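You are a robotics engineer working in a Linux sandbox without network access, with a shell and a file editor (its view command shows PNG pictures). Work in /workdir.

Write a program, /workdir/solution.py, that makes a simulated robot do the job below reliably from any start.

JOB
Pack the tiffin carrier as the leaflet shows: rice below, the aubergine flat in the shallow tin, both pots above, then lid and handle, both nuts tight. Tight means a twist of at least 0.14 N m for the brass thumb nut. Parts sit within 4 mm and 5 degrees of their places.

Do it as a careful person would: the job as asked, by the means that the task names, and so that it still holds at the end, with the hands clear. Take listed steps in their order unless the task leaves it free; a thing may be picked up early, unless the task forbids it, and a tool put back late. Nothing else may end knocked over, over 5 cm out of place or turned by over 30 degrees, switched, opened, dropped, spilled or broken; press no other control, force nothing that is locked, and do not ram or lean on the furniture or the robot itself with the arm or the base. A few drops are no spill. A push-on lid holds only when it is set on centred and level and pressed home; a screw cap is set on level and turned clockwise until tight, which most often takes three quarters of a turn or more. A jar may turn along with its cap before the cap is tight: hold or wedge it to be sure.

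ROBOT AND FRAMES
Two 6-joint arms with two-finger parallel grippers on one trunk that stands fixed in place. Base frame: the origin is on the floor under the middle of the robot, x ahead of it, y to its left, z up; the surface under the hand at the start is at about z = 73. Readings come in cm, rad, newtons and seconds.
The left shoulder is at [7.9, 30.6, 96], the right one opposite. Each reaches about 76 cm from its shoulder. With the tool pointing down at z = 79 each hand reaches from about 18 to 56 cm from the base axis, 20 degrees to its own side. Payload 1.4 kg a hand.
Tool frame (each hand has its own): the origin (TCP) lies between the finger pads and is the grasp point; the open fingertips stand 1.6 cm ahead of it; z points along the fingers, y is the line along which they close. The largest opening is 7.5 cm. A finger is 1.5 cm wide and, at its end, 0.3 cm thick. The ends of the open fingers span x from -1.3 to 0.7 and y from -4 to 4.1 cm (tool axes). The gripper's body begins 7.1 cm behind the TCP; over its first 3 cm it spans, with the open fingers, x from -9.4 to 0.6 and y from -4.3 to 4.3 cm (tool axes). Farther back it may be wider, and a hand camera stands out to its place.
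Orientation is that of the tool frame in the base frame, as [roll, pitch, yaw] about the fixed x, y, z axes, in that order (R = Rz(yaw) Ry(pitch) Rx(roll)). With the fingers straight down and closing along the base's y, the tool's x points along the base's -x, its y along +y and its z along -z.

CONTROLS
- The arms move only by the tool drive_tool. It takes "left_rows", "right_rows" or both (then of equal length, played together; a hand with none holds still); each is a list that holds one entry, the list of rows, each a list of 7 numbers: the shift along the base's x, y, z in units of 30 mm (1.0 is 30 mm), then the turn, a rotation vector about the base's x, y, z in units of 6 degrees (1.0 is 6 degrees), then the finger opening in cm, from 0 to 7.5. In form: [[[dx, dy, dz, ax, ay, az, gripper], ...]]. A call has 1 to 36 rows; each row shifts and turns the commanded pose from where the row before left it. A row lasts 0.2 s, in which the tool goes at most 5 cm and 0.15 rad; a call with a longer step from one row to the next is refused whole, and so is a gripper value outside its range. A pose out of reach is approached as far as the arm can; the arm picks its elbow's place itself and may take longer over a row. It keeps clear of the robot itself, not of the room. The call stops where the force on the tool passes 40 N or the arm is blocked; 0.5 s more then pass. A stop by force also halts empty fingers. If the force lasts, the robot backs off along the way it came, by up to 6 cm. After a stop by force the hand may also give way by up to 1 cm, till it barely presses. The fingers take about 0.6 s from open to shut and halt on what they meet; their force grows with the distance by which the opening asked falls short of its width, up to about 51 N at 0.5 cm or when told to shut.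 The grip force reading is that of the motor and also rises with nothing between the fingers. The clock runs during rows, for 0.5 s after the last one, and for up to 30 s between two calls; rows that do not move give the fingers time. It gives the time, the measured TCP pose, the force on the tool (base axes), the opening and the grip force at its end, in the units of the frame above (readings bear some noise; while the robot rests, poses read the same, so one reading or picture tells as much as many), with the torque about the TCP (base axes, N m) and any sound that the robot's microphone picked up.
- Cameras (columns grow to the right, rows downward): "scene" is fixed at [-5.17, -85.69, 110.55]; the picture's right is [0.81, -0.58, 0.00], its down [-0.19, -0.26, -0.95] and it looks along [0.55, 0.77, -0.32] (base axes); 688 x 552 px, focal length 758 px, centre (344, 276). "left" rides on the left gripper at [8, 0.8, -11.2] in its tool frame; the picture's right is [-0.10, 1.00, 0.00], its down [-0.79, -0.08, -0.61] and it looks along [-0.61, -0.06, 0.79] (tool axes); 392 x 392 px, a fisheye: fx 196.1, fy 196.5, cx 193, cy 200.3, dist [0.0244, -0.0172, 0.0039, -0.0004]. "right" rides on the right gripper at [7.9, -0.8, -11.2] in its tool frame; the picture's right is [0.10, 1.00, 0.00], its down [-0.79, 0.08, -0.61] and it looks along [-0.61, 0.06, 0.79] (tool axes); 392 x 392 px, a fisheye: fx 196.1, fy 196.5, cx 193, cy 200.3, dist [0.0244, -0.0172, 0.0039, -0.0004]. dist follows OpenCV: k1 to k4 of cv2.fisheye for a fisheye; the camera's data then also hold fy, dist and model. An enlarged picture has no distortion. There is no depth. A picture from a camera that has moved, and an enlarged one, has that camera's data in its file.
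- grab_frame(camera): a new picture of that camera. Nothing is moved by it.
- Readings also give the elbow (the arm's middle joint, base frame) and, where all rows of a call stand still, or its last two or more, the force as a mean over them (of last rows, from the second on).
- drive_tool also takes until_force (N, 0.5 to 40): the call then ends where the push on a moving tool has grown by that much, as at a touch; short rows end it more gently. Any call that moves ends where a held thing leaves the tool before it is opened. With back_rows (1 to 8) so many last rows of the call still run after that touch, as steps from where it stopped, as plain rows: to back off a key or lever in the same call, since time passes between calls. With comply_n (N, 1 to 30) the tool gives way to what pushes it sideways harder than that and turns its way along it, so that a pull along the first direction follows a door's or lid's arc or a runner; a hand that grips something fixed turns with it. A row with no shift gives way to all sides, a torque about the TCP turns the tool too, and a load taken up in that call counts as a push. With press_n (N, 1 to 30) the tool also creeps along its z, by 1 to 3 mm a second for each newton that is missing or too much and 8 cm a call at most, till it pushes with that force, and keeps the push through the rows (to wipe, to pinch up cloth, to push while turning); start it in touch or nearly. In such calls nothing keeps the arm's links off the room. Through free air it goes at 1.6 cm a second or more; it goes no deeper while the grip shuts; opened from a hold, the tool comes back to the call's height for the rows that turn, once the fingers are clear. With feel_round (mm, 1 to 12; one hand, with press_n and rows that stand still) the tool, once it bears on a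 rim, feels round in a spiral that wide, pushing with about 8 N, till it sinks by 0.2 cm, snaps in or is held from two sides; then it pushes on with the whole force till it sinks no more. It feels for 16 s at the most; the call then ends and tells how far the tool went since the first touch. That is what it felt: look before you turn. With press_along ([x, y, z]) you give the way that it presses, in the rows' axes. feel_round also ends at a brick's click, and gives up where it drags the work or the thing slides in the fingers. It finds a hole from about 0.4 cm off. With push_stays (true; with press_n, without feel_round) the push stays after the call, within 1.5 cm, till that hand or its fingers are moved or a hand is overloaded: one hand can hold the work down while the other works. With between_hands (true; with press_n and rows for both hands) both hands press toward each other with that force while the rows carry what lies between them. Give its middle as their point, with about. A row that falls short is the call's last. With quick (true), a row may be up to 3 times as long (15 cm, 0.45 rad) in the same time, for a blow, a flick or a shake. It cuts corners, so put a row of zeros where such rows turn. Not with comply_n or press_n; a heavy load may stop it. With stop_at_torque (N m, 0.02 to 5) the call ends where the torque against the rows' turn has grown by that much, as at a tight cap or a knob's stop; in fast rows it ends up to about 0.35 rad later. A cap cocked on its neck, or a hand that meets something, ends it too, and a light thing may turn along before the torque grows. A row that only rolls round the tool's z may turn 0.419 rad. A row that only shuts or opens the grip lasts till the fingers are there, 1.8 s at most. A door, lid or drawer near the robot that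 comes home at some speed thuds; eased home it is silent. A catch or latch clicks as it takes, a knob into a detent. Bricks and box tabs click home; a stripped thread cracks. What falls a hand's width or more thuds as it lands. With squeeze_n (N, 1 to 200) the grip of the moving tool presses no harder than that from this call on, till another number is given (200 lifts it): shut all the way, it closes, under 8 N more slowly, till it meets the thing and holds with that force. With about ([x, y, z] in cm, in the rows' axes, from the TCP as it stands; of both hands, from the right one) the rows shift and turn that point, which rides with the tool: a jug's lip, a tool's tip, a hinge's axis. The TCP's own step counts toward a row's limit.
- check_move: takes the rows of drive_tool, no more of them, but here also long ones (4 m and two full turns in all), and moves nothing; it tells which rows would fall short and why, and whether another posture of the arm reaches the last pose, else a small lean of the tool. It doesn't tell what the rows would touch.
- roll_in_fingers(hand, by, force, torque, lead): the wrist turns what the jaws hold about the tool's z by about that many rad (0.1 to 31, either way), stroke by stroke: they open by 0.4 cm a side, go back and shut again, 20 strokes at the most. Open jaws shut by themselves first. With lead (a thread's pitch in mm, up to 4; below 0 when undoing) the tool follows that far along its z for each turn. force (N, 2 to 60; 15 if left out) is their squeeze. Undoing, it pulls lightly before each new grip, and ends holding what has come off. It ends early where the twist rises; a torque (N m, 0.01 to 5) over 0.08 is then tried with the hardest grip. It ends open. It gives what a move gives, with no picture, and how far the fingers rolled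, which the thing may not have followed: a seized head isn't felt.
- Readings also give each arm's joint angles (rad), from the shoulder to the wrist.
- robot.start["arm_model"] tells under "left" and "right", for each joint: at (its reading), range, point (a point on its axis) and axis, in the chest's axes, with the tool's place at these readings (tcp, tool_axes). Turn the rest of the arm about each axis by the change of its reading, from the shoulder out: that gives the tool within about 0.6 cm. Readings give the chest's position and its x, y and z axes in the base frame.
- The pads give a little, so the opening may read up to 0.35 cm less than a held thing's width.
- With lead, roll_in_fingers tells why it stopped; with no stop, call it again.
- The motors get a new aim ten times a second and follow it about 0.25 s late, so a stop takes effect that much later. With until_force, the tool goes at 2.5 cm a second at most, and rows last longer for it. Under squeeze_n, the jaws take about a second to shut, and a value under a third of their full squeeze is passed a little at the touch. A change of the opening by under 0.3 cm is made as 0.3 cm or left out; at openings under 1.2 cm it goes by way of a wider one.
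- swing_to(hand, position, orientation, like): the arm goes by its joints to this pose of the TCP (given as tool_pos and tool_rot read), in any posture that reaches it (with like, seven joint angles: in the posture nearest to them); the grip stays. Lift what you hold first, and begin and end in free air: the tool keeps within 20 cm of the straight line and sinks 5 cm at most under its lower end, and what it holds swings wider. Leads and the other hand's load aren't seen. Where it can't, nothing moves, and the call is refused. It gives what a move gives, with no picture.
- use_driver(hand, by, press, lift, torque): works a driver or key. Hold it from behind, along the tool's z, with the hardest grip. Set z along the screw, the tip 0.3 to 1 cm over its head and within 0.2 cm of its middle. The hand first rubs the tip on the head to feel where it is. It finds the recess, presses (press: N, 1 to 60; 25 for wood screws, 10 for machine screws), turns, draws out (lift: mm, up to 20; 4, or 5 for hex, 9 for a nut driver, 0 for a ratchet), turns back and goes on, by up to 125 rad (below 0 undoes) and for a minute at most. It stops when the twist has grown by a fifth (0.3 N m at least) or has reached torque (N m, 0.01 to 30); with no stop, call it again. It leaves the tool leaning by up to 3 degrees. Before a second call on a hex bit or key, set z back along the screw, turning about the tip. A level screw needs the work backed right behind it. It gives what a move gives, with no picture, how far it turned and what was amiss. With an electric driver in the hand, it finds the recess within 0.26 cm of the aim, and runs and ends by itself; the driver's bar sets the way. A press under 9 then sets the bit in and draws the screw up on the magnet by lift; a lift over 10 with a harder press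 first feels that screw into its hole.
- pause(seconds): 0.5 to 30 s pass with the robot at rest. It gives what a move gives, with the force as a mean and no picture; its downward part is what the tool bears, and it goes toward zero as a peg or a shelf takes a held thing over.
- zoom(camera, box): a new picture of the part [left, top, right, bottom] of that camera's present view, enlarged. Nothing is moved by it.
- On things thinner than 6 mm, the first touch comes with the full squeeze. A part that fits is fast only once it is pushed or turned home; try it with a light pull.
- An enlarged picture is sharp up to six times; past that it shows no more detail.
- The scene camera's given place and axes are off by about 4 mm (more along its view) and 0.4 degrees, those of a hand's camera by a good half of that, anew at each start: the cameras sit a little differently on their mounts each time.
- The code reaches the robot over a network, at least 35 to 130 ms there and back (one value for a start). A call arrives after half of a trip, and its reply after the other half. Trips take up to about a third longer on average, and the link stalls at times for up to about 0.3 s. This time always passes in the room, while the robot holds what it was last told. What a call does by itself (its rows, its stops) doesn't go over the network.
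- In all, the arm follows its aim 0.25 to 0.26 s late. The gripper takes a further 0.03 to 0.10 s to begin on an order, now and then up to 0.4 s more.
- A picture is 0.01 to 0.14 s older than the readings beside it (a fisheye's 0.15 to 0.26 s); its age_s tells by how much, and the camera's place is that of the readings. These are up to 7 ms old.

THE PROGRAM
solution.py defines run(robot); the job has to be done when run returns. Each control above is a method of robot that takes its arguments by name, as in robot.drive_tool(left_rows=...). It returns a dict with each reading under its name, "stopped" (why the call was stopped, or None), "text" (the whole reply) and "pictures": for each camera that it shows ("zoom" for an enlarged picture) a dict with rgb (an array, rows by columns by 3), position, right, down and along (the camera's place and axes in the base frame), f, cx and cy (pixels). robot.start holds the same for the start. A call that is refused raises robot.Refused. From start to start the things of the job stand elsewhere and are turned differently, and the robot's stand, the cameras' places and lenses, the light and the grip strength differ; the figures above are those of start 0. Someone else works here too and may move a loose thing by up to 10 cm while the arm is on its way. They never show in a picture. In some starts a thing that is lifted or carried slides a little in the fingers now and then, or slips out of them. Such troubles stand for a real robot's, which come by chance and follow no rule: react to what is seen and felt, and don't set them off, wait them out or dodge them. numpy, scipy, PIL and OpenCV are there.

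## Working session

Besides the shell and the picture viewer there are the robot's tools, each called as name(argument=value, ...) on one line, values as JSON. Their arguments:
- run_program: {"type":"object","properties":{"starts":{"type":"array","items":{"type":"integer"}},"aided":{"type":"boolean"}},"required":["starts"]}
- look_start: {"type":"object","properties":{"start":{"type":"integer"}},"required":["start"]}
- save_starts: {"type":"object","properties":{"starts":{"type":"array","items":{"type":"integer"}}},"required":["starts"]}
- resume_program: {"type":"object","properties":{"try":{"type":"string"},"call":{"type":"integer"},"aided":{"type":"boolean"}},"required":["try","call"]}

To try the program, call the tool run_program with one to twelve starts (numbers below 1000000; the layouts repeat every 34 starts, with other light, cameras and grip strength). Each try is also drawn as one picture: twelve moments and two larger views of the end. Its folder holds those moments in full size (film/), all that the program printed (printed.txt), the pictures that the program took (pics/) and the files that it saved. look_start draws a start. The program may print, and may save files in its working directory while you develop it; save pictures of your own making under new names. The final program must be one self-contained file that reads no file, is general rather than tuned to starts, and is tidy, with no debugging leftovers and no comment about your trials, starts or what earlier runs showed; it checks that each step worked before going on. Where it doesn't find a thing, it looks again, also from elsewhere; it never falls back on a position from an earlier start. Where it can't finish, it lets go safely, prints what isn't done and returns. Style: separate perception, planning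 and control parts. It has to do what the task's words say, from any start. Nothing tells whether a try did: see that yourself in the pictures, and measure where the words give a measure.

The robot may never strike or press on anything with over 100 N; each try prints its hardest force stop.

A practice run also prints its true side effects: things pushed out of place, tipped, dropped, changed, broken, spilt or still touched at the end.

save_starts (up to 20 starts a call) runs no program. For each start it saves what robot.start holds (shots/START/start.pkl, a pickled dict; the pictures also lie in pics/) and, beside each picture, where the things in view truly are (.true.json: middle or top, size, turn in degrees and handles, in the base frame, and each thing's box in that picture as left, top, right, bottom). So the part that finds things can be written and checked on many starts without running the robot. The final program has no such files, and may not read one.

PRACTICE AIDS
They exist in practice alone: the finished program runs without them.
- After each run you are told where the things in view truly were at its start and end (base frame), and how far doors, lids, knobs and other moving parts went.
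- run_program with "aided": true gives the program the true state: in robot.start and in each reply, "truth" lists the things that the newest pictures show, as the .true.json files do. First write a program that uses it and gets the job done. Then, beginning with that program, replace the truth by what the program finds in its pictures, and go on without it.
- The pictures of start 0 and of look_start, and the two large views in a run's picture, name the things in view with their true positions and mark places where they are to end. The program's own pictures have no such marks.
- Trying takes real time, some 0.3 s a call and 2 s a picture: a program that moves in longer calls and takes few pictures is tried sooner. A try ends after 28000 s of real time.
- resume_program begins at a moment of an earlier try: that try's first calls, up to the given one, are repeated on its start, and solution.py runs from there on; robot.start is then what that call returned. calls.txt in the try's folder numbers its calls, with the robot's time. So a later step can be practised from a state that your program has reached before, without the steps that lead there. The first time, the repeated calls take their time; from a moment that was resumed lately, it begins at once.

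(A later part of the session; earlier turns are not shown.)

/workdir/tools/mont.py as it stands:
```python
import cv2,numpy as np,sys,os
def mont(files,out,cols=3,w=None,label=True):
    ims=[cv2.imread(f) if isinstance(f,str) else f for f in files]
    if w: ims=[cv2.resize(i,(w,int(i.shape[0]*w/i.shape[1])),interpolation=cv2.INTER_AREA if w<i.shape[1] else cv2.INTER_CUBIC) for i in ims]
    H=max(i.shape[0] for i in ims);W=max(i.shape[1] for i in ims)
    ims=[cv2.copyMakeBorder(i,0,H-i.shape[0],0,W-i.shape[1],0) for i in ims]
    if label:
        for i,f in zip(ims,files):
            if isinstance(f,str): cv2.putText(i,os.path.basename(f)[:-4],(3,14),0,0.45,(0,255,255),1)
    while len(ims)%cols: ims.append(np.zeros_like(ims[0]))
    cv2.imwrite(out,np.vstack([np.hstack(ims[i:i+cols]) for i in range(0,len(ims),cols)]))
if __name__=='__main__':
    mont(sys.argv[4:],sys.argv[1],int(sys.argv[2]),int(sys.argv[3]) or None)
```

```bash
cd /workdir; cat src/52_handling.py src/60_job.py src/90_dev.py; cat probes/nut1.py
```

```text
# =============================================================================
# Control: finding, picking up and setting down
# =============================================================================

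SEARCH_SPOTS = [(0, 27), (0, -27), (0, 0), (-14, 42), (14, 42), (-14, -42), (14, -42),
                (-14, 14), (-14, -14), (14, 14), (14, -14)]  # in the board's frame


class Handler:
    """The two arms at work on the things of the estimate."""

    def __init__(self, robot):
        self.estimate = Estimate()
        arms = [Arm(robot, self.estimate, side) for side in SIDES]
        self.arms = {arm.hand: arm for arm in arms}
        self.carrier = self.estimate.add('frame', FRAME)
        self.planner = Planner(self.estimate, self.carrier)

    def other(self, arm):
        return next(other for other in self.arms.values() if other is not arm)

    def nearest(self, point):
        return min(self.arms.values(), key=lambda arm: np.linalg.norm(arm.hand.linkage.base - point))

    def travel(self, arm, target):
        path = self.planner.route(arm.hand, target)
        if path is None:
            raise Setback('there is no clear way')
        arm.follow(path, CAREFUL if self.estimate.load(arm.hand) else FAST, rest=3)

    def rest(self, arm):
        distance, angle = gap(arm.hand.pose, self.planner.rests[arm.hand])
        if distance > 3 or angle > 0.15:
            self.travel(arm, self.planner.rests[arm.hand])
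            arm.grip(OPEN)
            self.look(arm)

    def reach(self, arm, target):
        """Brings one hand to a pose, with the other one out of the way."""
        self.rest(self.other(arm))
        self.travel(arm, target)

    def on_carrier(self, body):
        return body is not self.carrier and apart(body.pose, self.carrier.pose) < (9 if body.pose[2, 3] > 80 else 5)

    def look(self, arm):
        """Follows all that a hand sees; what has gone from its place is sought in the same picture."""
        fits = arm.eye.look()
        gone = [body for body, fit in fits.items() if fit.share > 0.8 and not fit.good
                and body.parent is None and body.shape not in FIXED and not self.on_carrier(body)]
        for body in gone:
            body.known = False
        if gone:
            arm.eye.discover()
        for body in gone:
            body.known = True
        return fits

    def get_bearings(self):
        """Each hand looks at the whole board, which tells it how its readings err."""
        for arm in self.arms.values():
            start = arm.hand.pose
            arm.follow([raised(start, 100 - start[2, 3]), self.planner.rests[arm.hand]], FAST)
        for arm in self.arms.values():
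            sign = SIDES[arm.side]
            for target in (hand_pose((32, 10 * sign, 100), 0, 0.15), hand_pose((40, 16 * sign, 99), -1.3 * sign, 0.1),
                           self.planner.rests[arm.hand]):
                self.travel(arm, target)
                arm.eye.look()
                arm.eye.calibrate()
                if not self.estimate.board.known:
                    arm.eye.find_board()
                else:
                    arm.eye.find_platter()
        if not self.estimate.board.known:
            raise Setback('the board was not found')

    def search(self, bodies, near=None):
        """Looks round, from one place after another, until some things are found."""
        targets = carry(self.estimate.board.pose, np.pad(SEARCH_SPOTS, ((0, 0), (0, 1)), constant_values=2))
        if near is not None:
            targets = sorted(targets, key=lambda target: np.linalg.norm(target - near))
        for rank, target in itertools.product(range(3), targets):
            if all(body.known for body in bodies):
                return
            arm = self.nearest(target)
            for lookout in self.planner.lookouts(arm.hand, target)[rank:rank + 1]:
                self.reach(arm, lookout)
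                arm.grip(OPEN)
                self.look(arm)
                arm.eye.discover()
        if lost := [body.name for body in bodies if not body.known]:
            raise Setback(f'not found: {", ".join(lost)}')

    def confirm(self, arm, body):
        """Measures a loose thing afresh from close by."""
        self.estimate.loosen(body, body.shape.spread(0.3, 0.03, 0.2, 2))
        overview = self.look(arm).get(body)
        if overview and overview.share < 0.3:
            return
        if not arm.eye.examine(body).good and not (overview and overview.good):
            body.known = False
            raise Setback(f'the {body.name} is not where it was')

    def pick(self, arm, body, grip, lift=2.5):
        grips = GRIPS[body.shape]
        expected = body.pose @ grip
        arm.grip(grips.after if self.on_carrier(body) else grips.before)
        self.reach(arm, raised(expected, APPROACH))
        for height in (APPROACH, grips.depth + 0.8):
            arm.settle(raised(body.pose @ grip, height), 0.5)
            self.confirm(arm, body)
            distance, angle = gap(expected, body.pose @ grip)
            if distance > 1.5 or angle > 0.2:
                raise Setback(f'the {body.name} has moved')
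        arm.settle(raised(body.pose @ grip, grips.depth + 0.5), 0.15)
        arm.approach(body.pose @ grip, SLOW)
        if arm.settle(body.pose @ grip, 0.06, tries=2) > 0.35:
            raise Setback(f'the fingers did not get round the {body.name}')
        arm.grip(0.0, grips.squeeze)
        if not self.holds(arm, body):
            raise Setback(f'the fingers missed the {body.name}')
        self.estimate.hand_over(body, arm.hand)
        self.estimate.loosen(body, body.shape.spread(0.15, 0.1, 3, 3))
        arm.follow([raised(arm.hand.pose, lift)], SLOW)

    @staticmethod
    def holds(arm, body):
        width = GRIPS[body.shape].width
        return max(width - 0.55, 0.12) < arm.hand.opening < width + 0.45

    def observe(self, arm, body):
        """Measures a thing against the carrier with both hands' cameras; tells whether they saw it."""
        self.estimate.loosen(body, body.shape.spread(0.06, 0.06, 0.7, 0.7))
        self.estimate.loosen(self.carrier, spread_of(0.08, 0.005, 0.02, 0.4))
        arm.eye.look()
        seen = False
        for eye, margin in ((self.other(arm).eye, 3.0), (arm.eye, 2.0)):
            if eye is arm.eye or apart(body.pose, self.carrier.pose) < 12:
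                view = eye.close_up(body.centre, body.shape.extent + margin)
                if body is not self.carrier:
                    eye.track(view, self.carrier)
                seen |= eye.track(view, body, DOUBTS).good
        return seen

    def lose(self, body):
        self.estimate.hand_over(body, None)
        body.known = False
        raise Setback(f'the {body.name} has left the fingers')

    def release(self, arm, body, rise):
        """Lets go of a thing that stands, lifts the hand clear and looks at the result."""
        self.estimate.hand_over(body, None)
        arm.grip(GRIPS[body.shape].after)
        arm.follow(raised(arm.hand.pose, np.linspace(0, rise, 6)), CAREFUL, rest=3)

    def set_down(self, arm, body, spot):
        """Stands a held thing on the board."""
        self.reach(arm, raised(spot, 2.0) @ inverse(body.local))
        self.observe(arm, body)
        arm.settle(raised(spot, 0.8) @ inverse(body.local), 0.25, body.local[:3, 3])
        arm.approach(raised(spot, -0.2) @ inverse(body.local), SLOW / 2, body.local[:3, 3])
        self.release(arm, body, APPROACH)
        self.estimate.put(body, raised(levelled(body.pose), spot[2, 3] - body.pose[2, 3]),
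                          body.shape.spread(0.5, 0.02, 0.05, 3))
        self.confirm(arm, body)

    def shift(self, body, move):
        """Takes a loose thing to another spot on the board."""
        if not np.isfinite(move.cost):
            raise Setback(f'no grip suits the {body.name}')
        self.pick(self.arms[move.hand], body, move.grip)
        self.set_down(self.arms[move.hand], body, move.goal)

    def recover(self):
        """After a setback: sets down what is still held and frees the fingers."""
        for arm in self.arms.values():
            if body := self.estimate.load(arm.hand):
                try:
                    if not self.holds(arm, body):
                        self.lose(body)
                    self.observe(arm, body)
                    self.set_down(arm, body, self.planner.refuge(arm.hand, body))
                except Setback:
                    if self.estimate.load(arm.hand):
                        raise
            if arm.opening == 0:
                arm.grip(min(arm.hand.opening + 1.0, OPEN))


# =============================================================================
# The job
# =============================================================================

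ATTEMPTS = 7


class Packer(Handler):
    """Goes through the leaflet's steps and checks each."""

    def __init__(self, robot):
        super().__init__(robot)
        self.loose = [self.estimate.add(name, shape) for name, shape, _ in LEAFLET]

    def persist(self, step, *arguments):
        """Repeats a step until it reports that it is done."""
        reason = 'it took too many moves'
        for _ in range(ATTEMPTS):
            try:
                self.recover()
                if step(*arguments):
                    return
            except Setback as setback:
                reason = setback
                print(f'Trying again: {setback}')
        raise Setback(reason)

    def in_carrier(self, body):
        return inverse(self.carrier.pose) @ body.pose

    def set_up(self):
        """Brings the frame to where both hands can work above its rods."""
        goals = dict(zip(self.loose, (goal for _, _, goal in LEAFLET)))
        site, in_way = self.planner.site(goals.items())
        self.planner.watch(self.carrier.pose if site is None else site)
        if site is not None:
            for body in in_way:
                self.persist(self.clear_away, body, site)
            self.persist(self.move_frame, site)

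    def clear_away(self, body, site):
        self.search([body], body.centre)
        self.shift(body, self.planner.parking(body, None, site))
        return True

    def move_frame(self, site):
        frame, planner = self.carrier, self.planner
        self.search([frame], frame.centre)
        self.shift(frame, cheapest(planner.setting_down(hand, frame, [site], planner.pick_costs(hand, frame))[0]
                                   for hand in self.arms))
        return True

    def pack(self, shape, goal):
        """Puts a thing of some shape into its place, or brings it a move nearer to that."""
        bodies = [body for body in self.loose if body.shape is shape]
        for body in [self.carrier, *bodies]:
            self.search([body], body.centre)
        goal = self.planner.roomiest(shape, goal)
        body = next((body for body in bodies if self.on_carrier(body)), None)
        if body:
            move = cheapest(self.planner.reseating(hand, body, goal) for hand in self.arms)
        else:
            moves = {body: cheapest(self.planner.packing(hand, body, goal) for hand in self.arms) for body in bodies}
            body = min(bodies, key=lambda body: moves[body].cost)
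            move = moves[body]
            parking = self.planner.parking(body, goal) if move.cost > DETOUR + 2 else NO_MOVE
            if parking.cost + DETOUR < move.cost:
                self.shift(body, parking)
                return False
        if not np.isfinite(move.cost):
            raise Setback(f'no grip suits the {body.name}')
        arm = self.arms[move.hand]
        self.pick(arm, body, move.grip, 0.8 if self.on_carrier(body) else 2.5)
        self.insert(arm, body, move.goal)
        self.estimate.merge(body, self.carrier)
        self.loose.remove(body)
        return True

    def aim(self, body, goal, height):
        """The tool's pose with a held thing so high above its place, and the point of the tool that counts."""
        return (self.carrier.pose @ raised(goal, height) @ inverse(body.local),
                carry(body.local, EZ * HOLES.get(body.shape, 0)))

    def line_up(self, arm, body, goal, height, tolerance):
        target, centre = self.aim(body, goal, height)
        arm.settle(target, tolerance, centre, ROD_X if body.shape.symmetry else 0)

    def lower(self, arm, body, goal, height, speed):
        target, centre = self.aim(body, goal, height)
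        arm.approach(target, speed, centre)

    def hover(self, arm, body, goal, entry):
        """Lines a held thing up just above the height at which it first meets the carrier."""
        for height, tolerance in ((1.2, 0.15), (0.5, 0.08)):
            self.line_up(arm, body, goal, entry + height, tolerance)
            if not self.observe(arm, body):
                raise Setback(f'the {body.name} is not to be seen in the fingers')
        self.line_up(arm, body, goal, entry + 0.3, 0.05)

    def threaded(self, body):
        holes = carry(self.in_carrier(body), ring(ROD_X, HOLES[body.shape], 2))
        return holes[:, 2].max() < ROD_HEIGHT - 0.6 and apart(self.in_carrier(body), np.eye(4)) < 0.7

    def thread(self, arm, body, goal):
        """Gets a part's holes over the tips of the rods."""
        entry = ROD_HEIGHT - goal[2, 3] - HOLES[body.shape]
        for _ in range(4):
            self.hover(arm, body, goal, entry)
            self.lower(arm, body, goal, entry - 1.2, SLOW / 2)
            self.estimate.loosen(body, body.shape.spread(0.15, 0.15, 3, 1))
            if self.observe(arm, body) and self.threaded(body):
                return
            arm.follow([raised(arm.hand.pose, 2.5)], SLOW)
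            self.observe(arm, body)
        raise Setback(f'the {body.name} does not go over the rods')

    def insert(self, arm, body, goal):
        rise = OVER_RODS - goal[2, 3]
        if not self.on_carrier(body):
            self.reach(arm, self.aim(body, goal, rise)[0])
            self.observe(arm, body)
            self.line_up(arm, body, goal, rise - 0.3, 0.3)
        else:
            self.observe(arm, body)
        if body.shape not in HOLES:
            self.hover(arm, body, goal, self.carrier.shape.face[0, 2] - goal[2, 3])
        elif not self.threaded(body):
            self.thread(arm, body, goal)
        if self.in_carrier(body)[2, 3] > goal[2, 3] + 2:
            self.lower(arm, body, goal, 0.9, 1.5 * SLOW)
            self.observe(arm, body)
        self.line_up(arm, body, goal, 0.5, 0.1)
        self.lower(arm, body, goal, -0.15, SLOW / 2)
        self.release(arm, body, rise)
        self.estimate.loosen(self.carrier, spread_of(0.2, 0.005, 0.02, 1))
        self.estimate.loosen(body, body.shape.spread(0.2, 0.2, 2, 1))
        if not self.observe(arm, body):
            body.known = False
        off = (self.in_carrier(body) - goal)[:3, 3]
        if not body.known or np.hypot(*off[:2]) > (0.7 if body.shape is ROUND else 0.35) or abs(off[2]) > 0.35 \
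                or tilt_of(self.in_carrier(body)) > 4 * DEG:
            raise Setback(f'the {body.name} does not sit right')


def run(robot):
    packer = Packer(robot)
    steps = list(LEAFLET)
    try:
        packer.get_bearings()
        packer.search([packer.carrier, *packer.loose])
        packer.set_up()
        for _, shape, goal in LEAFLET:
            packer.persist(packer.pack, shape, goal)
            steps.pop(0)
    except Setback as setback:
        print(f'Gave up ({setback}). Not done: {", ".join(name for name, _, _ in steps)}.')
    for arm in packer.arms.values():
        packer.rest(arm)


# ---- development only ----
import os, sys, time, pickle, threading, traceback, re
np.set_printoptions(suppress=True, linewidth=220, precision=2)
class D: t0 = time.time(); log = None; n = 0; pic = 0; t = 0; truth = []; im = None; view = None; pk = None
_SH = {'frame':FRAME,'rice':RICE_TIN,'shallow':SHALLOW_TIN,'deep':DEEP_TIN,'round':ROUND,'dal':DAL_POT,'chutney':CHUTNEY_POT,'lid':LID,'bar':BAR,'nut':NUT,'platter':PLATTER,'board':BOARD}
def _nm(s): return next((k for k in _SH if _SH[k] is s), 'frame' if s.paint == 'any' else 'hand')
def L(*a): print(f'[c{D.n} p{D.pic} t{D.t:.0f} w{time.time()-D.t0:.0f} u{time.process_time():.0f}]', *a, file=D.log, flush=True)
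def l(*a): print('   ', *a, file=D.log, flush=True)
class Proxy:
    def __init__(s, r): s.r = r; s.start = r.start; s.Refused = r.Refused; s.f = open('calls.pkl', 'wb'); pickle.dump(r.start, s.f)
    def __getattr__(s, n):
        def call(**k):
            x = getattr(s.r, n)(**k); D.n += 1; D.t = x.get('t', D.t); D.last = x; y = dict(x)
            if x.get('pictures'):
                _flush(); D.pic += 1; D.truth = x.get('truth') or []
                y['pictures'] = {c: dict(p, rgb=cv2.imencode('.png', np.asarray(p['rgb']))[1]) for c, p in x['pictures'].items()}
            pickle.dump((n, k, y), s.f); s.f.flush()
            if x.get('stopped'): L('STOPPED', n, x['stopped'])
            if re.search('sound|thud|heard|click', x.get('text', '')): L('SOUND', [q for q in x['text'].split('\n') if re.search('sound|thud|heard|click', q)])
            return x
        return call
def _flush():
    if D.im is not None: cv2.imwrite(f'dbg/{D.pic:03d}.jpg', D.im); l(f'p{D.pic}', D.line); D.im = None
def _draw(f, tag=''):
    if D.im is None: D.im = cv2.resize((255*(f.view.rgb[..., ::-1]/255)**.75).astype('u1'), None, fx=1.5, fy=1.5, interpolation=cv2.INTER_CUBIC); D.line = ''
    tr = f.trace()
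    if tr:
        d, w = tr.offsets(2.5)
        for u, a, b in zip(tr.pixels, d, w):
            cv2.circle(D.im, tuple((((u+.5)*1.5-.5)*16).round().astype(int).tolist()), 13, ((255,255,0) if f.good else (0,255,255)) if b > 0 and abs(a) < 1.5 else (255,0,255), -1, cv2.LINE_AA, 4)
        D.line += f"{tag}{_nm(f.shape)[:4]}{'' if f.good else '!'} {f.quality*100:.0f}" + (f"s{f.surprise:.0f}" if f.surprise > 9 else '') + (f"v{f.share*100:.0f}p{f.painted*100:.0f}" if not f.good or tag else '') + ' '
def _safe(f, *a, **k):
    try: f(*a, **k)
    except Exception as e: l('HOOK', repr(e)[:80])
def _wrap(c, n, pre=None, post=None):
    if not hasattr(c, n): return
    o = getattr(c, n)
    def g(*a, **k):
        if pre: _safe(pre, *a, **k)
        r = o(*a, **k)
        if post: _safe(post, r, *a, **k)
        return r
    setattr(c, n, g)
def _true(b):
    T = D.truth['things'] if isinstance(D.truth, dict) else D.truth
    return min([t for t in T if _nm(b.shape) in t['name'].split()], key=lambda t: np.linalg.norm(t['centre']-b.centre), default=None)
def _abs(b):
    t = _true(b)
    return f"{_nm(b.shape)} {b.centre.round(1)} t{tilt_of(b.pose)/DEG:.0f}" + (f" err{(b.centre-t['centre']).round(1)} T{t.get('tilt')}" if t else '')
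def _rel(s, b):
    if b is s.carrier or apart(b.pose, s.carrier.pose) > 12: return _abs(b)
    e = inverse(s.carrier.pose) @ b.pose; t, f = _true(b), _true(s.carrier)
    out = f"{_nm(b.shape)} rel {e[:3,3]} ax{(e[:2,2]/DEG).round(1)} y{(yaw_of(e)/DEG+90)%180-90:.1f} sd{np.sqrt(np.diag(s.estimate.spread(b,s.carrier)))[:3]}"
    if t and f: out += f" TRUE {(np.subtract(t['centre'], f['centre'])+EZ*8.6) @ s.carrier.pose[:3,:3]-e[:3,2]*b.shape.height/2} t{t['tilt']} y{(t['yaw']-f['yaw']+90)%180-90} F{f['centre']} {f['yaw']} {f['tilt']}"
    return out
_wrap(Eye, 'track', post=lambda f, *a: _draw(f, '~' if f.spread[0,0] > .12 and f.spread[2,2] > .12 and len(a) > 3 else ''))
_wrap(Eye, 'recognise', post=lambda r, *a: r and _draw(max(r, key=lambda x: x[0])[1], '?'))
def _d0(e, *a): D.miss = e.estimate.missing
def _d1(r, e, *a): L('discover', e.hand.side, '; '.join(_abs(b) for b in D.miss if b.known), '| missing', [_nm(b.shape) for b in e.estimate.missing])
_wrap(Eye, 'discover', _d0, _d1)
def _s0(*a, **k): D.ms = []
_wrap(Arm, 'settle', _s0, lambda r, a, t, tol, *x, **k: l(f's({tol})', ' '.join(m for m, _ in itertools.groupby(D.ms))))
_wrap(Arm, 'miss', post=lambda r, *a: getattr(D, 'ms', []).append(f'{np.linalg.norm(r[0]*(1,1,.5)):.2f}/{np.linalg.norm(r[1])/DEG:.1f}'))
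_wrap(Arm, 'grip', post=lambda r, a, o, *x: o < 1 and l('grip', a.side, o, '->', a.hand.opening, D.last.get(a.side+'_grip_force')))
def _hp(a, t): return f"{a.side} {t[:3,3].round(1)} hd{heading(a.hand,t)/DEG:.0f} ln{np.arcsin(-t[2,0])/DEG:.0f} room{a.hand.room(t):.2f}"
_wrap(Handler, 'travel', post=lambda r, s, a, t: l('went', _hp(a, t), 'off', np.round(gap(a.hand.pose, t), 2)))
_wrap(Handler, 'pick', lambda s, a, b, g, *x: L('PICK', b.name, _hp(a, b.pose @ g)))
_wrap(Handler, 'confirm', post=lambda r, s, a, b: L('confirm', _abs(b)))
_wrap(Handler, 'observe', post=lambda r, s, a, b, *x, **k: L('obs' if r else 'UNSEEN', _rel(s, b)))
_wrap(Handler, 'set_down', lambda s, a, b, p: L('SET DOWN', b.name, p[:3, 3]))
_wrap(Handler, 'release', lambda s, a, b, *x: L('release', _rel(s, b).split('TRUE')[0]))
_wrap(Packer, 'insert', lambda s, a, b, g: L('INSERT', b.name, _hp(a, s.aim(b, g, 0)[0])), lambda r, s, a, b, g: L('DONE', b.name))
_wrap(Planner, 'site', post=lambda r, *a: L('SITE', None if r[0] is None else (r[0][:2, 3], round(yaw_of(r[0])/DEG)), [b.name for b in r[1]]))
_wrap(Packer, '__init__', post=lambda r, s, *a: setattr(D, 'pk', s))
Setback.__init__ = lambda s, m: (Exception.__init__(s, m), L('SETBACK', m))[0]
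class _P(pickle.Pickler):
    def persistent_id(s, o):
        if isinstance(o, Proxy): return 'robot'
        if isinstance(o, type) and globals().get(o.__name__) is o: return 'G' + o.__name__
        if isinstance(o, Shape): return next((k for k in _SH if _SH[k] is o), None)
class _U(pickle.Unpickler):
    def persistent_load(s, k): return D.robot if k == 'robot' else globals()[k[1:]] if k[0] == 'G' else _SH[k]
def _save(s, *a):
    for x in s.arms.values(): x.eye.view.layers.clear()
    with open(f'state_{D.n}.pkl', 'wb') as f: _P(f).dump(s)
    L('STEP', a[0].__name__, [_nm(x) for x in a if isinstance(x, Shape)])
_wrap(Packer, 'persist', _save)
_run = run
def run(robot):
    w = threading.Timer(WATCHDOG, lambda: (L('WATCHDOG'), os._exit(3))); w.daemon = True; w.start()
    os.makedirs('dbg', exist_ok=True); D.log = open('log.txt', 'w'); D.robot = Proxy(robot)
    m = re.search(r'start(\d+)', os.getcwd()); D.start = int(m.group(1)) if m else -1
    try: (PROBES.get(D.start) or PROBES.get('all') or _run)(D.robot)
    except Exception: L(traceback.format_exc()); print('CRASH', traceback.format_exc()[-100:])
    _flush(); L('END'); w.cancel()
PROBES = {}
_ins = Packer.insert
def _txt(s, arm, r): return [q for q in r['text'].split('\n') if not q.startswith((s.other(arm).side, 'chest', arm.side + '_elbow'))]
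def _insert(s, arm, body, goal):
    if body.shape is not NUT: return _ins(s, arm, body, goal)
    rise = OVER_RODS - goal[2, 3]; entry = ROD_HEIGHT - goal[2, 3]
    L('NUT', _hp(arm, s.aim(body, goal, 0)[0]))
    s.reach(arm, s.aim(body, goal, rise)[0]); s.observe(arm, body)
    s.hover(arm, body, goal, entry); L('in hand', untwist(pose((0,0,0),DOWN) @ body.local), tilt_of(pose((0,0,0),DOWN) @ body.local)/DEG)
    s.lower(arm, body, goal, entry - .5, SLOW / 2); s.observe(arm, body)
    oe = s.other(arm).eye
    for by in (1.0, 6.3, 20, 31, 31, 31):
        r = D.robot.roll_in_fingers(hand=arm.side, by=by, force=15, lead=1, torque=0.2); arm.note(r)
        L('ROLL', by, _txt(s, arm, r), r['stopped'])
        oe.track(oe.close_up(body.centre, 4), s.carrier); L([(t['centre'], t['yaw'], t['tilt']) for t in (_true(body), _true(s.carrier)) if t])
        if r['stopped'] or 'tight' in r['text']: break
    s.estimate.hand_over(body, None); arm.grip(4.5); arm.follow([raised(arm.hand.pose, 5)], SLOW)
    s.estimate.put(body, s.carrier.pose @ goal, NUT.spread(.1, .7, 1, 0)); s.observe(arm, body)
Packer.insert = _insert
def _nut(robot):
    p = Packer(robot); p.get_bearings(); p.search([p.carrier, *p.loose]); p.set_up()
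    for _, sh, g in LEAFLET:
        if sh in (RICE_TIN, SHALLOW_TIN, DEEP_TIN, LID, BAR, NUT): p.persist(p.pack, sh, g)
PROBES[26] = PROBES[4] = PROBES[16] = _nut
ATTEMPTS = 3
```

```bash
cd /workdir; cat tools/lg; cat tools/lib.py; cat tools/crop.py; cat tools/replay.py; cat tools/build.sh; cat tools/ed.py; ls runs
```

```text
#!/bin/bash
# lg RUN START [from-call to-call] [P=1 keeps picture lines]
f=/workdir/runs/$(printf %03d $((10#$1)))_start$2/log.txt
awk -v a=${3:-0} -v b=${4:-99999} '/^\[c/{split($1,x,"c");c=x[2]+0} c>=a&&c<=b' $f | { if [ -z "$P" ]; then grep -v '^ *p[0-9]'; else cat; fi; } | sed -E 's/ t[0-9]+ w[0-9]+ u[0-9]+\]/]/; s/ sd\[[^]]*\]//; s/  */ /g; s/\[ /[/g; s/ \]/]/g; s/([ [-])0\./\1./g; s/aubergine //' | cut -c1-${W:-200} | awk '{printf (/^\[/?"\n":";") "%s",$0}'; echo
import sys,os,glob,pickle,json,time
os.environ['OMP_NUM_THREADS']='1';os.environ['OPENBLAS_NUM_THREADS']='1'
sys.path.insert(0,'/workdir/tools')
from mont import mont
P={}
for _f in sorted(glob.glob('/workdir/src/[0-8]*.py')): exec(compile(open(_f).read(),_f,'exec'))
np.set_printoptions(suppress=True,linewidth=200,precision=2)
SH={'frame':FRAME,'rice':RICE_TIN,'shallow':SHALLOW_TIN,'deep':DEEP_TIN,'round':ROUND,'dal':DAL_POT,'chutney':CHUTNEY_POT,'lid':LID,'bar':BAR,'nut':NUT,'platter':PLATTER,'board':BOARD}
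def shape_of(name):
    for k,v in SH.items():
        if k in name.split(): return v
def true_pose(t):
    s=shape_of(t['name']);c=t['centre']
    return upright(c[0],c[1],(c[2]-s.height/2) if t['tilt'] else t['foot_top_z'][0],(t['yaw']+(90 if s in(BOARD,PLATTER) else 0))*DEG)
def draw(fit,k=1,im=None):
    v=fit.view
    if im is None:im=cv2.resize((255*(v.rgb[...,::-1]/255)**.7).astype('u1'),None,fx=k,fy=k,interpolation=cv2.INTER_CUBIC)
    tr=fit.trace()
    if tr:
        d,w=tr.offsets(2.5)
        for u,a,b in zip(tr.pixels,d,w):
            cv2.circle(im,tuple((((u+.5)*k-.5)*16).round().astype(int).tolist()),14,(255,255,0) if b>0 and abs(a)<1.5 else (255,0,255),-1,cv2.LINE_AA,4)
    return im
def read_pose(r,s): return pose(r[s+'_tool_pos'],Rotation.from_euler('xyz',r[s+'_tool_rot']).as_matrix())
def load(f):
    p=json.load(open(f.replace('.png','.json')));p['rgb']=cv2.imread(f)[...,::-1].copy();return p
def ortho(v,cam,o,ex,ey,w,h,s):
    u=np.arange(w[0],w[1],1/s);vv=np.arange(h[1],h[0],-1/s);U,V=np.meshgrid(u,vv)
    X=np.array(o)+U[...,None]*ex+V[...,None]*ey;q=v.project(carry(inverse(cam),X))[0].astype('f')
    return cv2.remap(v.rgb[...,::-1].copy(),q[...,0],q[...,1],cv2.INTER_CUBIC)
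def grid(im,w,h,s,g=.5):
    im=(255*(im/255)**g).astype('u1');o=im.copy()
    for u in range(int(np.ceil(w[0])),int(w[1])+1):x=int(round((u-w[0])*s));cv2.line(o,(x,0),(x,9999),(255,255,0));cv2.putText(im,str(u),(x+2,12),0,.4,(0,0,255))
    for u in range(int(np.ceil(h[0])),int(h[1])+1):y=int(round((h[1]-u)*s));cv2.line(o,(0,y),(9999,y),(255,255,0));cv2.putText(im,str(u),(2,y-2),0,.4,(0,0,255))
    return cv2.addWeighted(im,.7,o,.3,0)
def calls(run,start):
    f=open(f'/workdir/runs/{int(run):03d}_start{start}/calls.pkl','rb');st=pickle.load(f);out=[]
    for _ in range(100000):
        try:out.append(pickle.load(f))
        except Exception:break
    return st,out
def picture(c):
    p=dict(list(c[2]['pictures'].values())[0]);p['rgb']=cv2.imdecode(p['rgb'],1);return p
def commands(st,cs,side):
    "(call, commanded pose, reading, rows, reply)"
    T=read_pose(st,side);out=[]
    for i,(n,k,r) in enumerate(cs):
        if side+'_rows' in k:
            rows=np.array(k[side+'_rows'][0]);T=T.copy()
            for x in rows:T[:3,3]+=x[:3]*3;T[:3,:3]=rot(x[3:6]*6*DEG)@T[:3,:3]
            if r['stopped']:T=read_pose(r,side)
            out.append((i+1,T,read_pose(r,side),rows,r))
    return out
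class _U(pickle.Unpickler):
    def persistent_load(s, k): return None if k == 'robot' else globals()[k[1:]] if k[0] == 'G' else SH[k]
def state(run,start,call): return _U(open(f'/workdir/runs/{int(run):03d}_start{start}/state_{call}.pkl','rb')).load()
def states(run,start): return sorted(int(f.split('_')[-1][:-4]) for f in glob.glob(f'/workdir/runs/{int(run):03d}_start{start}/state_*.pkl'))
def pics(cs): return {k+1:c for k,c in enumerate([(*c,i+1) for i,c in enumerate(cs) if c[2].get('pictures')])}
def arm_of(pk,side): return next(a for a in pk.arms.values() if a.side==side)
# crop.py half cols run:start:pic[:x:y] ...
from lib import *
h=int(sys.argv[1]);ims=[];C={}
for a in sys.argv[3:]:
    r,s,p,*xy=map(int,a.split(':'))
    if (r,s) not in C:C[r,s]=pics(calls(r,s)[1])
    im=picture(C[r,s][p])['rgb'][...,::-1];x,y=xy or (196,196);im=im[max(y-h,0):y+h,max(x-h,0):x+h]
    im=cv2.resize((255*(im/255)**.7).astype('u1'),(450,450),interpolation=cv2.INTER_CUBIC);cv2.putText(im,a,(3,14),0,.5,(0,255,255));ims.append(im)
mont(ims,'/workdir/pics/m.jpg',int(sys.argv[2]))
# replay.py RUN START STATE SHAPE [leaflet index]: reruns one step's perception on recorded pictures
from lib import *
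import io
exec(open('/workdir/src/90_dev.py').read().replace("cv2.imwrite(f'dbg/","cv2.imwrite(f'/tmp/dbg/"));os.makedirs('/tmp/dbg',exist_ok=True)
class End(Exception):pass
class Replay:
    def __init__(s,run,start,call):
        s.start,s.cs=calls(run,start);s.i=call;s.op={};D.pic=sum(1 for c in s.cs[:call] if c[2].get('pictures'))
        for c in s.cs[:call]:s.key(c[1],True)
    def key(s,k,keep=False):
        for side in SIDES:
            if side+'_rows' in k:
                o=k[side+'_rows'][0][-1][6]==0;ch=s.op.get(side,False)!=o
                if keep:s.op[side]=o
                return side,ch
        return None,False
    def step(s):
        if s.i>=len(s.cs):raise End
        c=s.cs[s.i];s.i+=1;D.n=s.i;side,ch=s.key(c[1],True)
        if side:arm_of(s.pk,side).note(c[2]);s.last=D.last=c[2]
        elif not c[2].get('pictures'):raise End
        return c,ch
    def drive_tool(s,**k):
        side,ch=s.key(k)
        for _ in range(99):
            if s.i>=len(s.cs):raise End
            sd,c2=s.key(s.cs[s.i][1])
            if ch and not sd:raise End
            if not sd or c2 and not ch:break
            s.step()
            if c2:break
        return s.last
    def grab_frame(s,camera,box=None):
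        for _ in range(99):
            c,ch=s.step()
            if ch:raise End
            if c[2].get('pictures'):
                if c[1]['camera']!=camera or bool(box)!=(c[0]=='zoom'):raise End
                _flush();D.pic+=1;D.truth=c[2].get('truth');return {'pictures':{'zoom' if box else camera:picture(c)}}
    zoom=grab_frame
def replay(run,start,call,index,show='obs|UNSEEN|confirm|SETB'):
    D.robot=r=Replay(run,start,call);D.log=io.StringIO();D.im=None
    r.pk=pk=_U(open(f'/workdir/runs/{int(run):03d}_start{start}/state_{call}.pkl','rb')).load()
    r.last=next(c[2] for c in r.cs[:call][::-1] if c[0]=='drive_tool')
    Planner.route=lambda s,h,e:[e]
    try:pk.pack(*LEAFLET[index][1:])
    except (End,Setback):pass
    _flush()
    for q in D.log.getvalue().split('\n'):
        if re.search(show,q):print(re.sub(r' t\d+ w\d+ u\d+| y-?[\d.]+| F\[.*','',re.sub(' +',' ',q)))
    return pk
if __name__=='__main__':
    for a in sys.argv[1:]:print(a);replay(*map(int,a.split(':')),**({'show':os.environ['S']} if 'S' in os.environ else {}))
#!/bin/bash
# build.sh final | build.sh WATCHDOG_SECONDS [probe.py]
cd /workdir; cat src/[0-8]*.py > solution.py
if [ "$1" != final ]; then cat src/90_dev.py >> solution.py; echo "WATCHDOG = $1" >> solution.py; [ -n "$2" ] && cat $2 >> solution.py; fi
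python3 -c "import solution" && wc -l solution.py; date
def sub(f,a,b):
    f='/workdir/'+f;s=open(f).read();assert s.count(a)==1,(f,a,s.count(a));open(f,'w').write(s.replace(a,b))
def span(f,a,z,b):
    "replace from the start of a up to (not including) z"
    f='/workdir/'+f;s=open(f).read();assert s.count(a)==1,(f,a,s.count(a));i=s.index(a);j=s.index(z,i+1) if z else len(s);open(f,'w').write(s[:i]+b+s[j:])
003_start0
004_start0
005_start0
005_start16
005_start25
005_start4
006_start0
006_start16
006_start25
006_start4
007_start14
007_start17
007_start20
007_start8
008_start0
008_start1
008_start12
008_start26
009_start0
009_start1
009_start12
009_start16
009_start20
009_start25
009_start26
009_start4
010_start0
010_start1
010_start12
010_start16
010_start20
010_start25
010_start26
010_start4
```

```bash
cd /workdir; grep -n "STEP" runs/010_start26/log.txt | tail -4; awk '/STEP pack \[.nut/{f=1} f' runs/010_start26/log.txt | cut -c1-220 | head -60
```

```text
274:[c262 p128 t316 w604 u38] STEP pack ['lid']
313:[c298 p144 t360 w696 u42] STEP pack ['bar']
358:[c355 p164 t420 w821 u47] STEP pack ['nut']
409:[c402 p187 t482 w930 u53] STEP pack ['nut']
[c355 p164 t420 w821 u47] STEP pack ['nut']
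[c355 p164 t420 w821 u47] PICK nut right [ 38.8 -45.3  76.2] hd45 ln0 room0.94
    went left [26.  19.  99.5] hd-79 ln55 room0.49 off [0.32 0.02]
    p164 fram 64 ~bar 70v94p99 
    went right [ 38.8 -45.3  80.7] hd45 ln0 room0.80 off [0.5  0.02]
    s(0.5) 0.43/1.3
    p165 boar 90 fram 44 
    p166 boar 77 fram! 40v78p100 chut 51s18 plat 66 dal 50s14 nut 59 
[c362 p167 t430 w837 u48] confirm nut [ 39.1 -45.4  75. ] t0 err[-0.6 -0.6 -0. ] T0
    s(0.5) 1.49/1.6 0.09/0.4
    p167 nut 69 
    p168 boar 88 fram! 36v55p100 chut! 42v100p100 plat 68 dal 61 nut 74 nut 65 
[c365 p169 t432 w842 u48] discover right chutney [ 28.1 -46.6  74.8] t34 err[-1.3  0.  -0.8] T23 | missing []
    p169 ?chut 55v100p100 
[c366 p170 t432 w844 u49] confirm nut [ 39.1 -45.4  75. ] t0 err[-0.6 -0.6 -0. ] T0
    s(0.15) 0.21/0.3 0.09/0.6
    s(0.06) 0.07/0.7 0.05/0.7
    grip right 0.0 -> 2.52 15.8
[c371 p170 t442 w854 u49] NUT right [28.  -2.5 91.7] hd134 ln-0 room0.42
    went right [28.  -2.5 94.6] hd134 ln-0 room0.31 off [0.41 0.02]
    p170 nut 74 
    p171 boar 67 fram 61s9 plat 87 nut 57 
    p172 fram 48s21 ~nut 53v80p100 
[c375 p173 t449 w868 u50] obs nut rel [ 7.59  0.58 18.23] ax[ 0.3 -7. ] y-31.7 sd[0.08 0.07 0.14] TRUE [ 7.19  0.65 18.71] t0 y68.0 F[31.8, -8.6, 82.8] -60.0 0
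    s(0.15) 0.61/7.3 0.11/0.4
    p173 fram 51 ~nut 66v87p98 
    p174 boar 86 fram 58 plat 90 nut 63 
    p175 fram 48 nut! 38v79p98 
[c379 p176 t452 w877 u51] obs nut rel [ 7.31  0.06 18.14] ax[-0.2  0.6] y-29.8 sd[0.06 0.05 0.11] TRUE [ 6.95  0.12 18.7 ] t7 y70.0 F[31.8, -8.6, 82.8] -60.0 0
    s(0.08) 0.25/0.6 0.16/1.0 0.09/0.8 0.06/0.6
    p176 fram 44 nut 72 
    p177 boar 87 fram 59 plat 93 nut 68 
    p178 fram 45 nut 49 
[c385 p179 t457 w886 u51] obs nut rel [ 7.44 -0.04 17.8 ] ax[-1.7  5.8] y-29.2 sd[0.08 0.09 0.15] TRUE [ 7.1   0.08 18.21] t6 y71.0 F[31.8, -8.6, 82.8] -60.0 0
    s(0.05) 0.16/6.1 0.45/1.2 0.19/1.0 0.09/0.9 0.04/1.0
[c389 p179 t464 w894 u51] in hand [ 0.41  0.05 -2.08  0.01 -0.03 -0.79] 1.7533445822352103
    p179 fram 56 ~nut 74v82p100 
    p180 boar 94 fram 59 plat 92 nut 74 
    p181 fram 46 nut! 38v60p90 
[c393 p182 t466 w904 u52] obs nut rel [ 7.16  0.28 16.9 ] ax[0.6 0.7] y-29.6 sd[0.06 0.06 0.11] TRUE [ 6.9   0.48 17.3 ] t2 y71.0 F[31.8, -8.6, 82.8] -60.0 0
[c394 p182 t472 w915 u52] ROLL 1.0 ['t: 472.5', 'right_tool_pos: [28.23, -1.87, 93.72]', 'right_tool_rot: [-3.068, 0.014, -1.738]', 'right_contact_force: [-1.7, -2.5, -2.0]', 'right_mean force: [-1.93, -3.19, -1.47]', 'r
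    p182 fram 59 nut 71 
[c395 p183 t472 w916 u52] [([28.9, -3.6, 90.3], 1.0, 81), ([31.8, -8.6, 82.8], -60.0, 0)]
[c396 p183 t477 w920 u52] STOPPED roll_in_fingers the jaws are shut, and hold nothing
[c396 p183 t477 w920 u52] ROLL 6.3 ['t: 476.8', 'right_tool_pos: [28.23, -1.79, 93.77]', 'right_tool_rot: [-3.068, 0.014, -1.747]', 'right_contact_force: [-3.3, -2.6, -1.1]', 'right_mean force: [-2.41, -3.53, -1.04]', 'r
    p183 fram! 31v45p100 
[c397 p184 t477 w921 u52] [([28.9, -3.6, 90.3], 1.0, 81), ([31.8, -8.6, 82.8], -60.0, 0)]
    p184 fram! 29v51p100 
    p185 boar 80 fram 49 plat 79 nut! 33v83p28 
    p186 fram! 29v51p100 nut 57 
[c402 p187 t482 w930 u53] obs nut rel [ 7.46  0.5  17.24] ax[-0.3  0.1] y-30.0 sd[0.22 0.07 0.06] TRUE [ 5.78  0.09 15.3 ] t81 y61.0 F[31.8, -8.6, 82.8] -60.0 0
[c402 p187 t482 w930 u53] STEP pack ['nut']
[c402 p187 t482 w930 u53] PICK nut right [ 26.4 -38.7  76.2] hd-75 ln-0 room0.59
    went right [ 26.4 -38.7  80.7] hd-75 ln-0 room0.64 off [0.36 0.01]
    s(0.5) 0.36/0.3
    p187 fram 50 nut! 18s13v100p13 
[c404 p188 t488 w937 u54] discover right  | missing ['chutney']
    p188 boar 52 chut! 31s19v100p65 dal 49 nut 70 
[c405 p189 t488 w938 u54] confirm nut [ 26.4 -38.9  75.1] t3 err[-0.4 -0.4  0.1] T0
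    s(0.5) 1.30/2.2 0.23/1.1
```

```bash
cd /workdir; python3 tools/mont.py pics/m.jpg 3 588 runs/010_start26/dbg/{173,175,176,178,179,181}.jpg
```

```text
(no output)
```

View /workdir/pics/m.jpg

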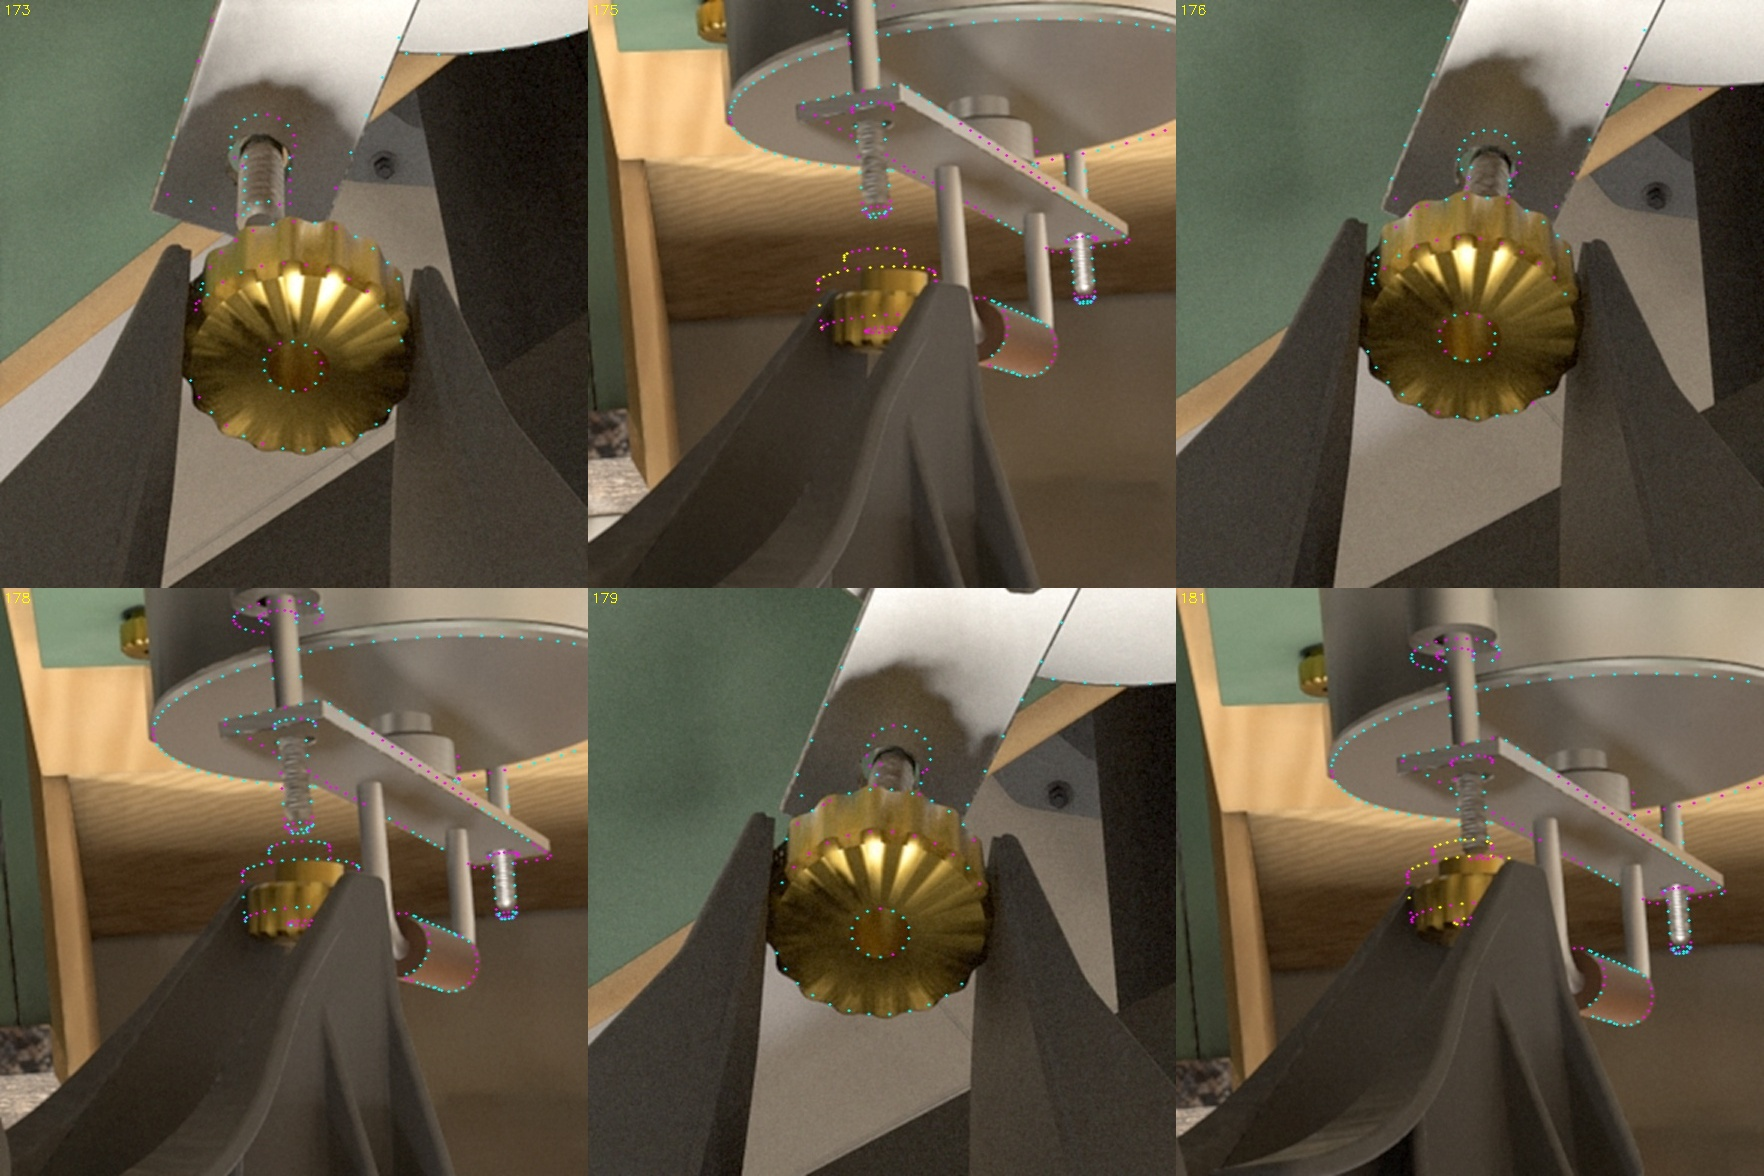

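```bash
cd /workdir; cd tools; python3 crop.py 70 4 10:26:182:230:150 10:26:172 10:26:175 10:26:178 10:26:181 10:26:186; cp ../pics/m.jpg ../pics/m1.jpg; python3 crop.py 110 4 10:26:167 10:26:170 10:26:173 10:26:182 ; cd ..;  grep -n "nut" runs/010_start4/log.txt | grep " p[0-9]" | cut -c1-120 | tail -42 | head -30
```

```text
430:[c448 p202 t513 w999 u57] obs nut rel [ 7.08 -0.01 18.16] ax[ 1.7 -0. ] y-74.8 sd[0.05 0.07 0.11] TRUE [ 6.99 -0.05 
432:    p202 fram 51 nut 65 
433:    p203 boar 79 fram 57 plat 87 nut 59 
434:    p204 fram! 38s11v46p100 nut! 14v66p33 
435:[c453 p205 t517 w1008 u58] obs nut rel [ 7.47  0.01 17.76] ax[ 0.5 -0.1] y-74.6 sd[0.05 0.06 0.09] TRUE [ 7.42 -0.07
438:    p205 fram 54 nut 62 
439:    p206 boar 81 fram 57 plat 86 nut 61 
440:    p207 fram 43s11 nut! 20v64p61 
441:[c463 p208 t526 w1025 u58] obs nut rel [ 7.39  0.26 17.03] ax[ 0.8 -0.9] y-75.0 sd[0.05 0.06 0.09] TRUE [ 7.28  0.21
444:    p208 fram 53 nut 64 
451:    p211 boar 80 fram 52 plat 77 nut! 47v87p0 
452:    p212 fram 44 nut! 22v60p0 
453:[c472 p213 t591 w1124 u60] UNSEEN nut rel [ 7.4  -0.   15.48] ax[0. 0.] y-75.1 sd[0.25 0.22 0.7 ] TRUE [-37.02   0.9
454:[c472 p213 t591 w1124 u60] STEP pack ['nut']
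455:[c472 p213 t591 w1125 u60] PICK nut right [ 31.  -34.5  76.2] hd75 ln11 room0.59
457:    p213 fram 59s11 nut! 47v88p0 
462:    p215 boar 66 chut 43s14 dal 83 nut 80 
463:[c479 p216 t603 w1138 u62] confirm nut [ 31.2 -34.3  74.9] t0 err[ 0.9  0.2 -0.1] T0
465:    p216 nut 72 
466:    p217 boar 77 chut 44 nut 73 
467:[c482 p218 t605 w1142 u62] confirm nut [ 31.1 -34.3  74.9] t0 err[ 0.8  0.2 -0.1] T0
473:    p218 nut 78 
474:    p219 boar 90 fram 52 plat 80 nut 61 
475:    p220 fram! 31s9v39p100 ~nut 55v71p100 
476:[c490 p221 t617 w1160 u63] obs nut rel [-6.79 -0.04 18.56] ax[-1.8 -0. ] y-74.4 sd[0.05 0.15 0.14] TRUE [-7.04  0.07
478:    p221 fram 60 ~nut 77v79p99 
479:    p222 boar 89 fram 50 plat 82 nut 60 
480:    p223 fram! 30s12v41p100 nut 45 
481:[c494 p224 t620 w1167 u64] obs nut rel [-7.08  0.04 18.29] ax[-1.5  0.8] y-74.8 sd[0.05 0.14 0.13] TRUE [-7.56  0.1 
483:    p224 fram 53 ~nut 76v81p100 
```

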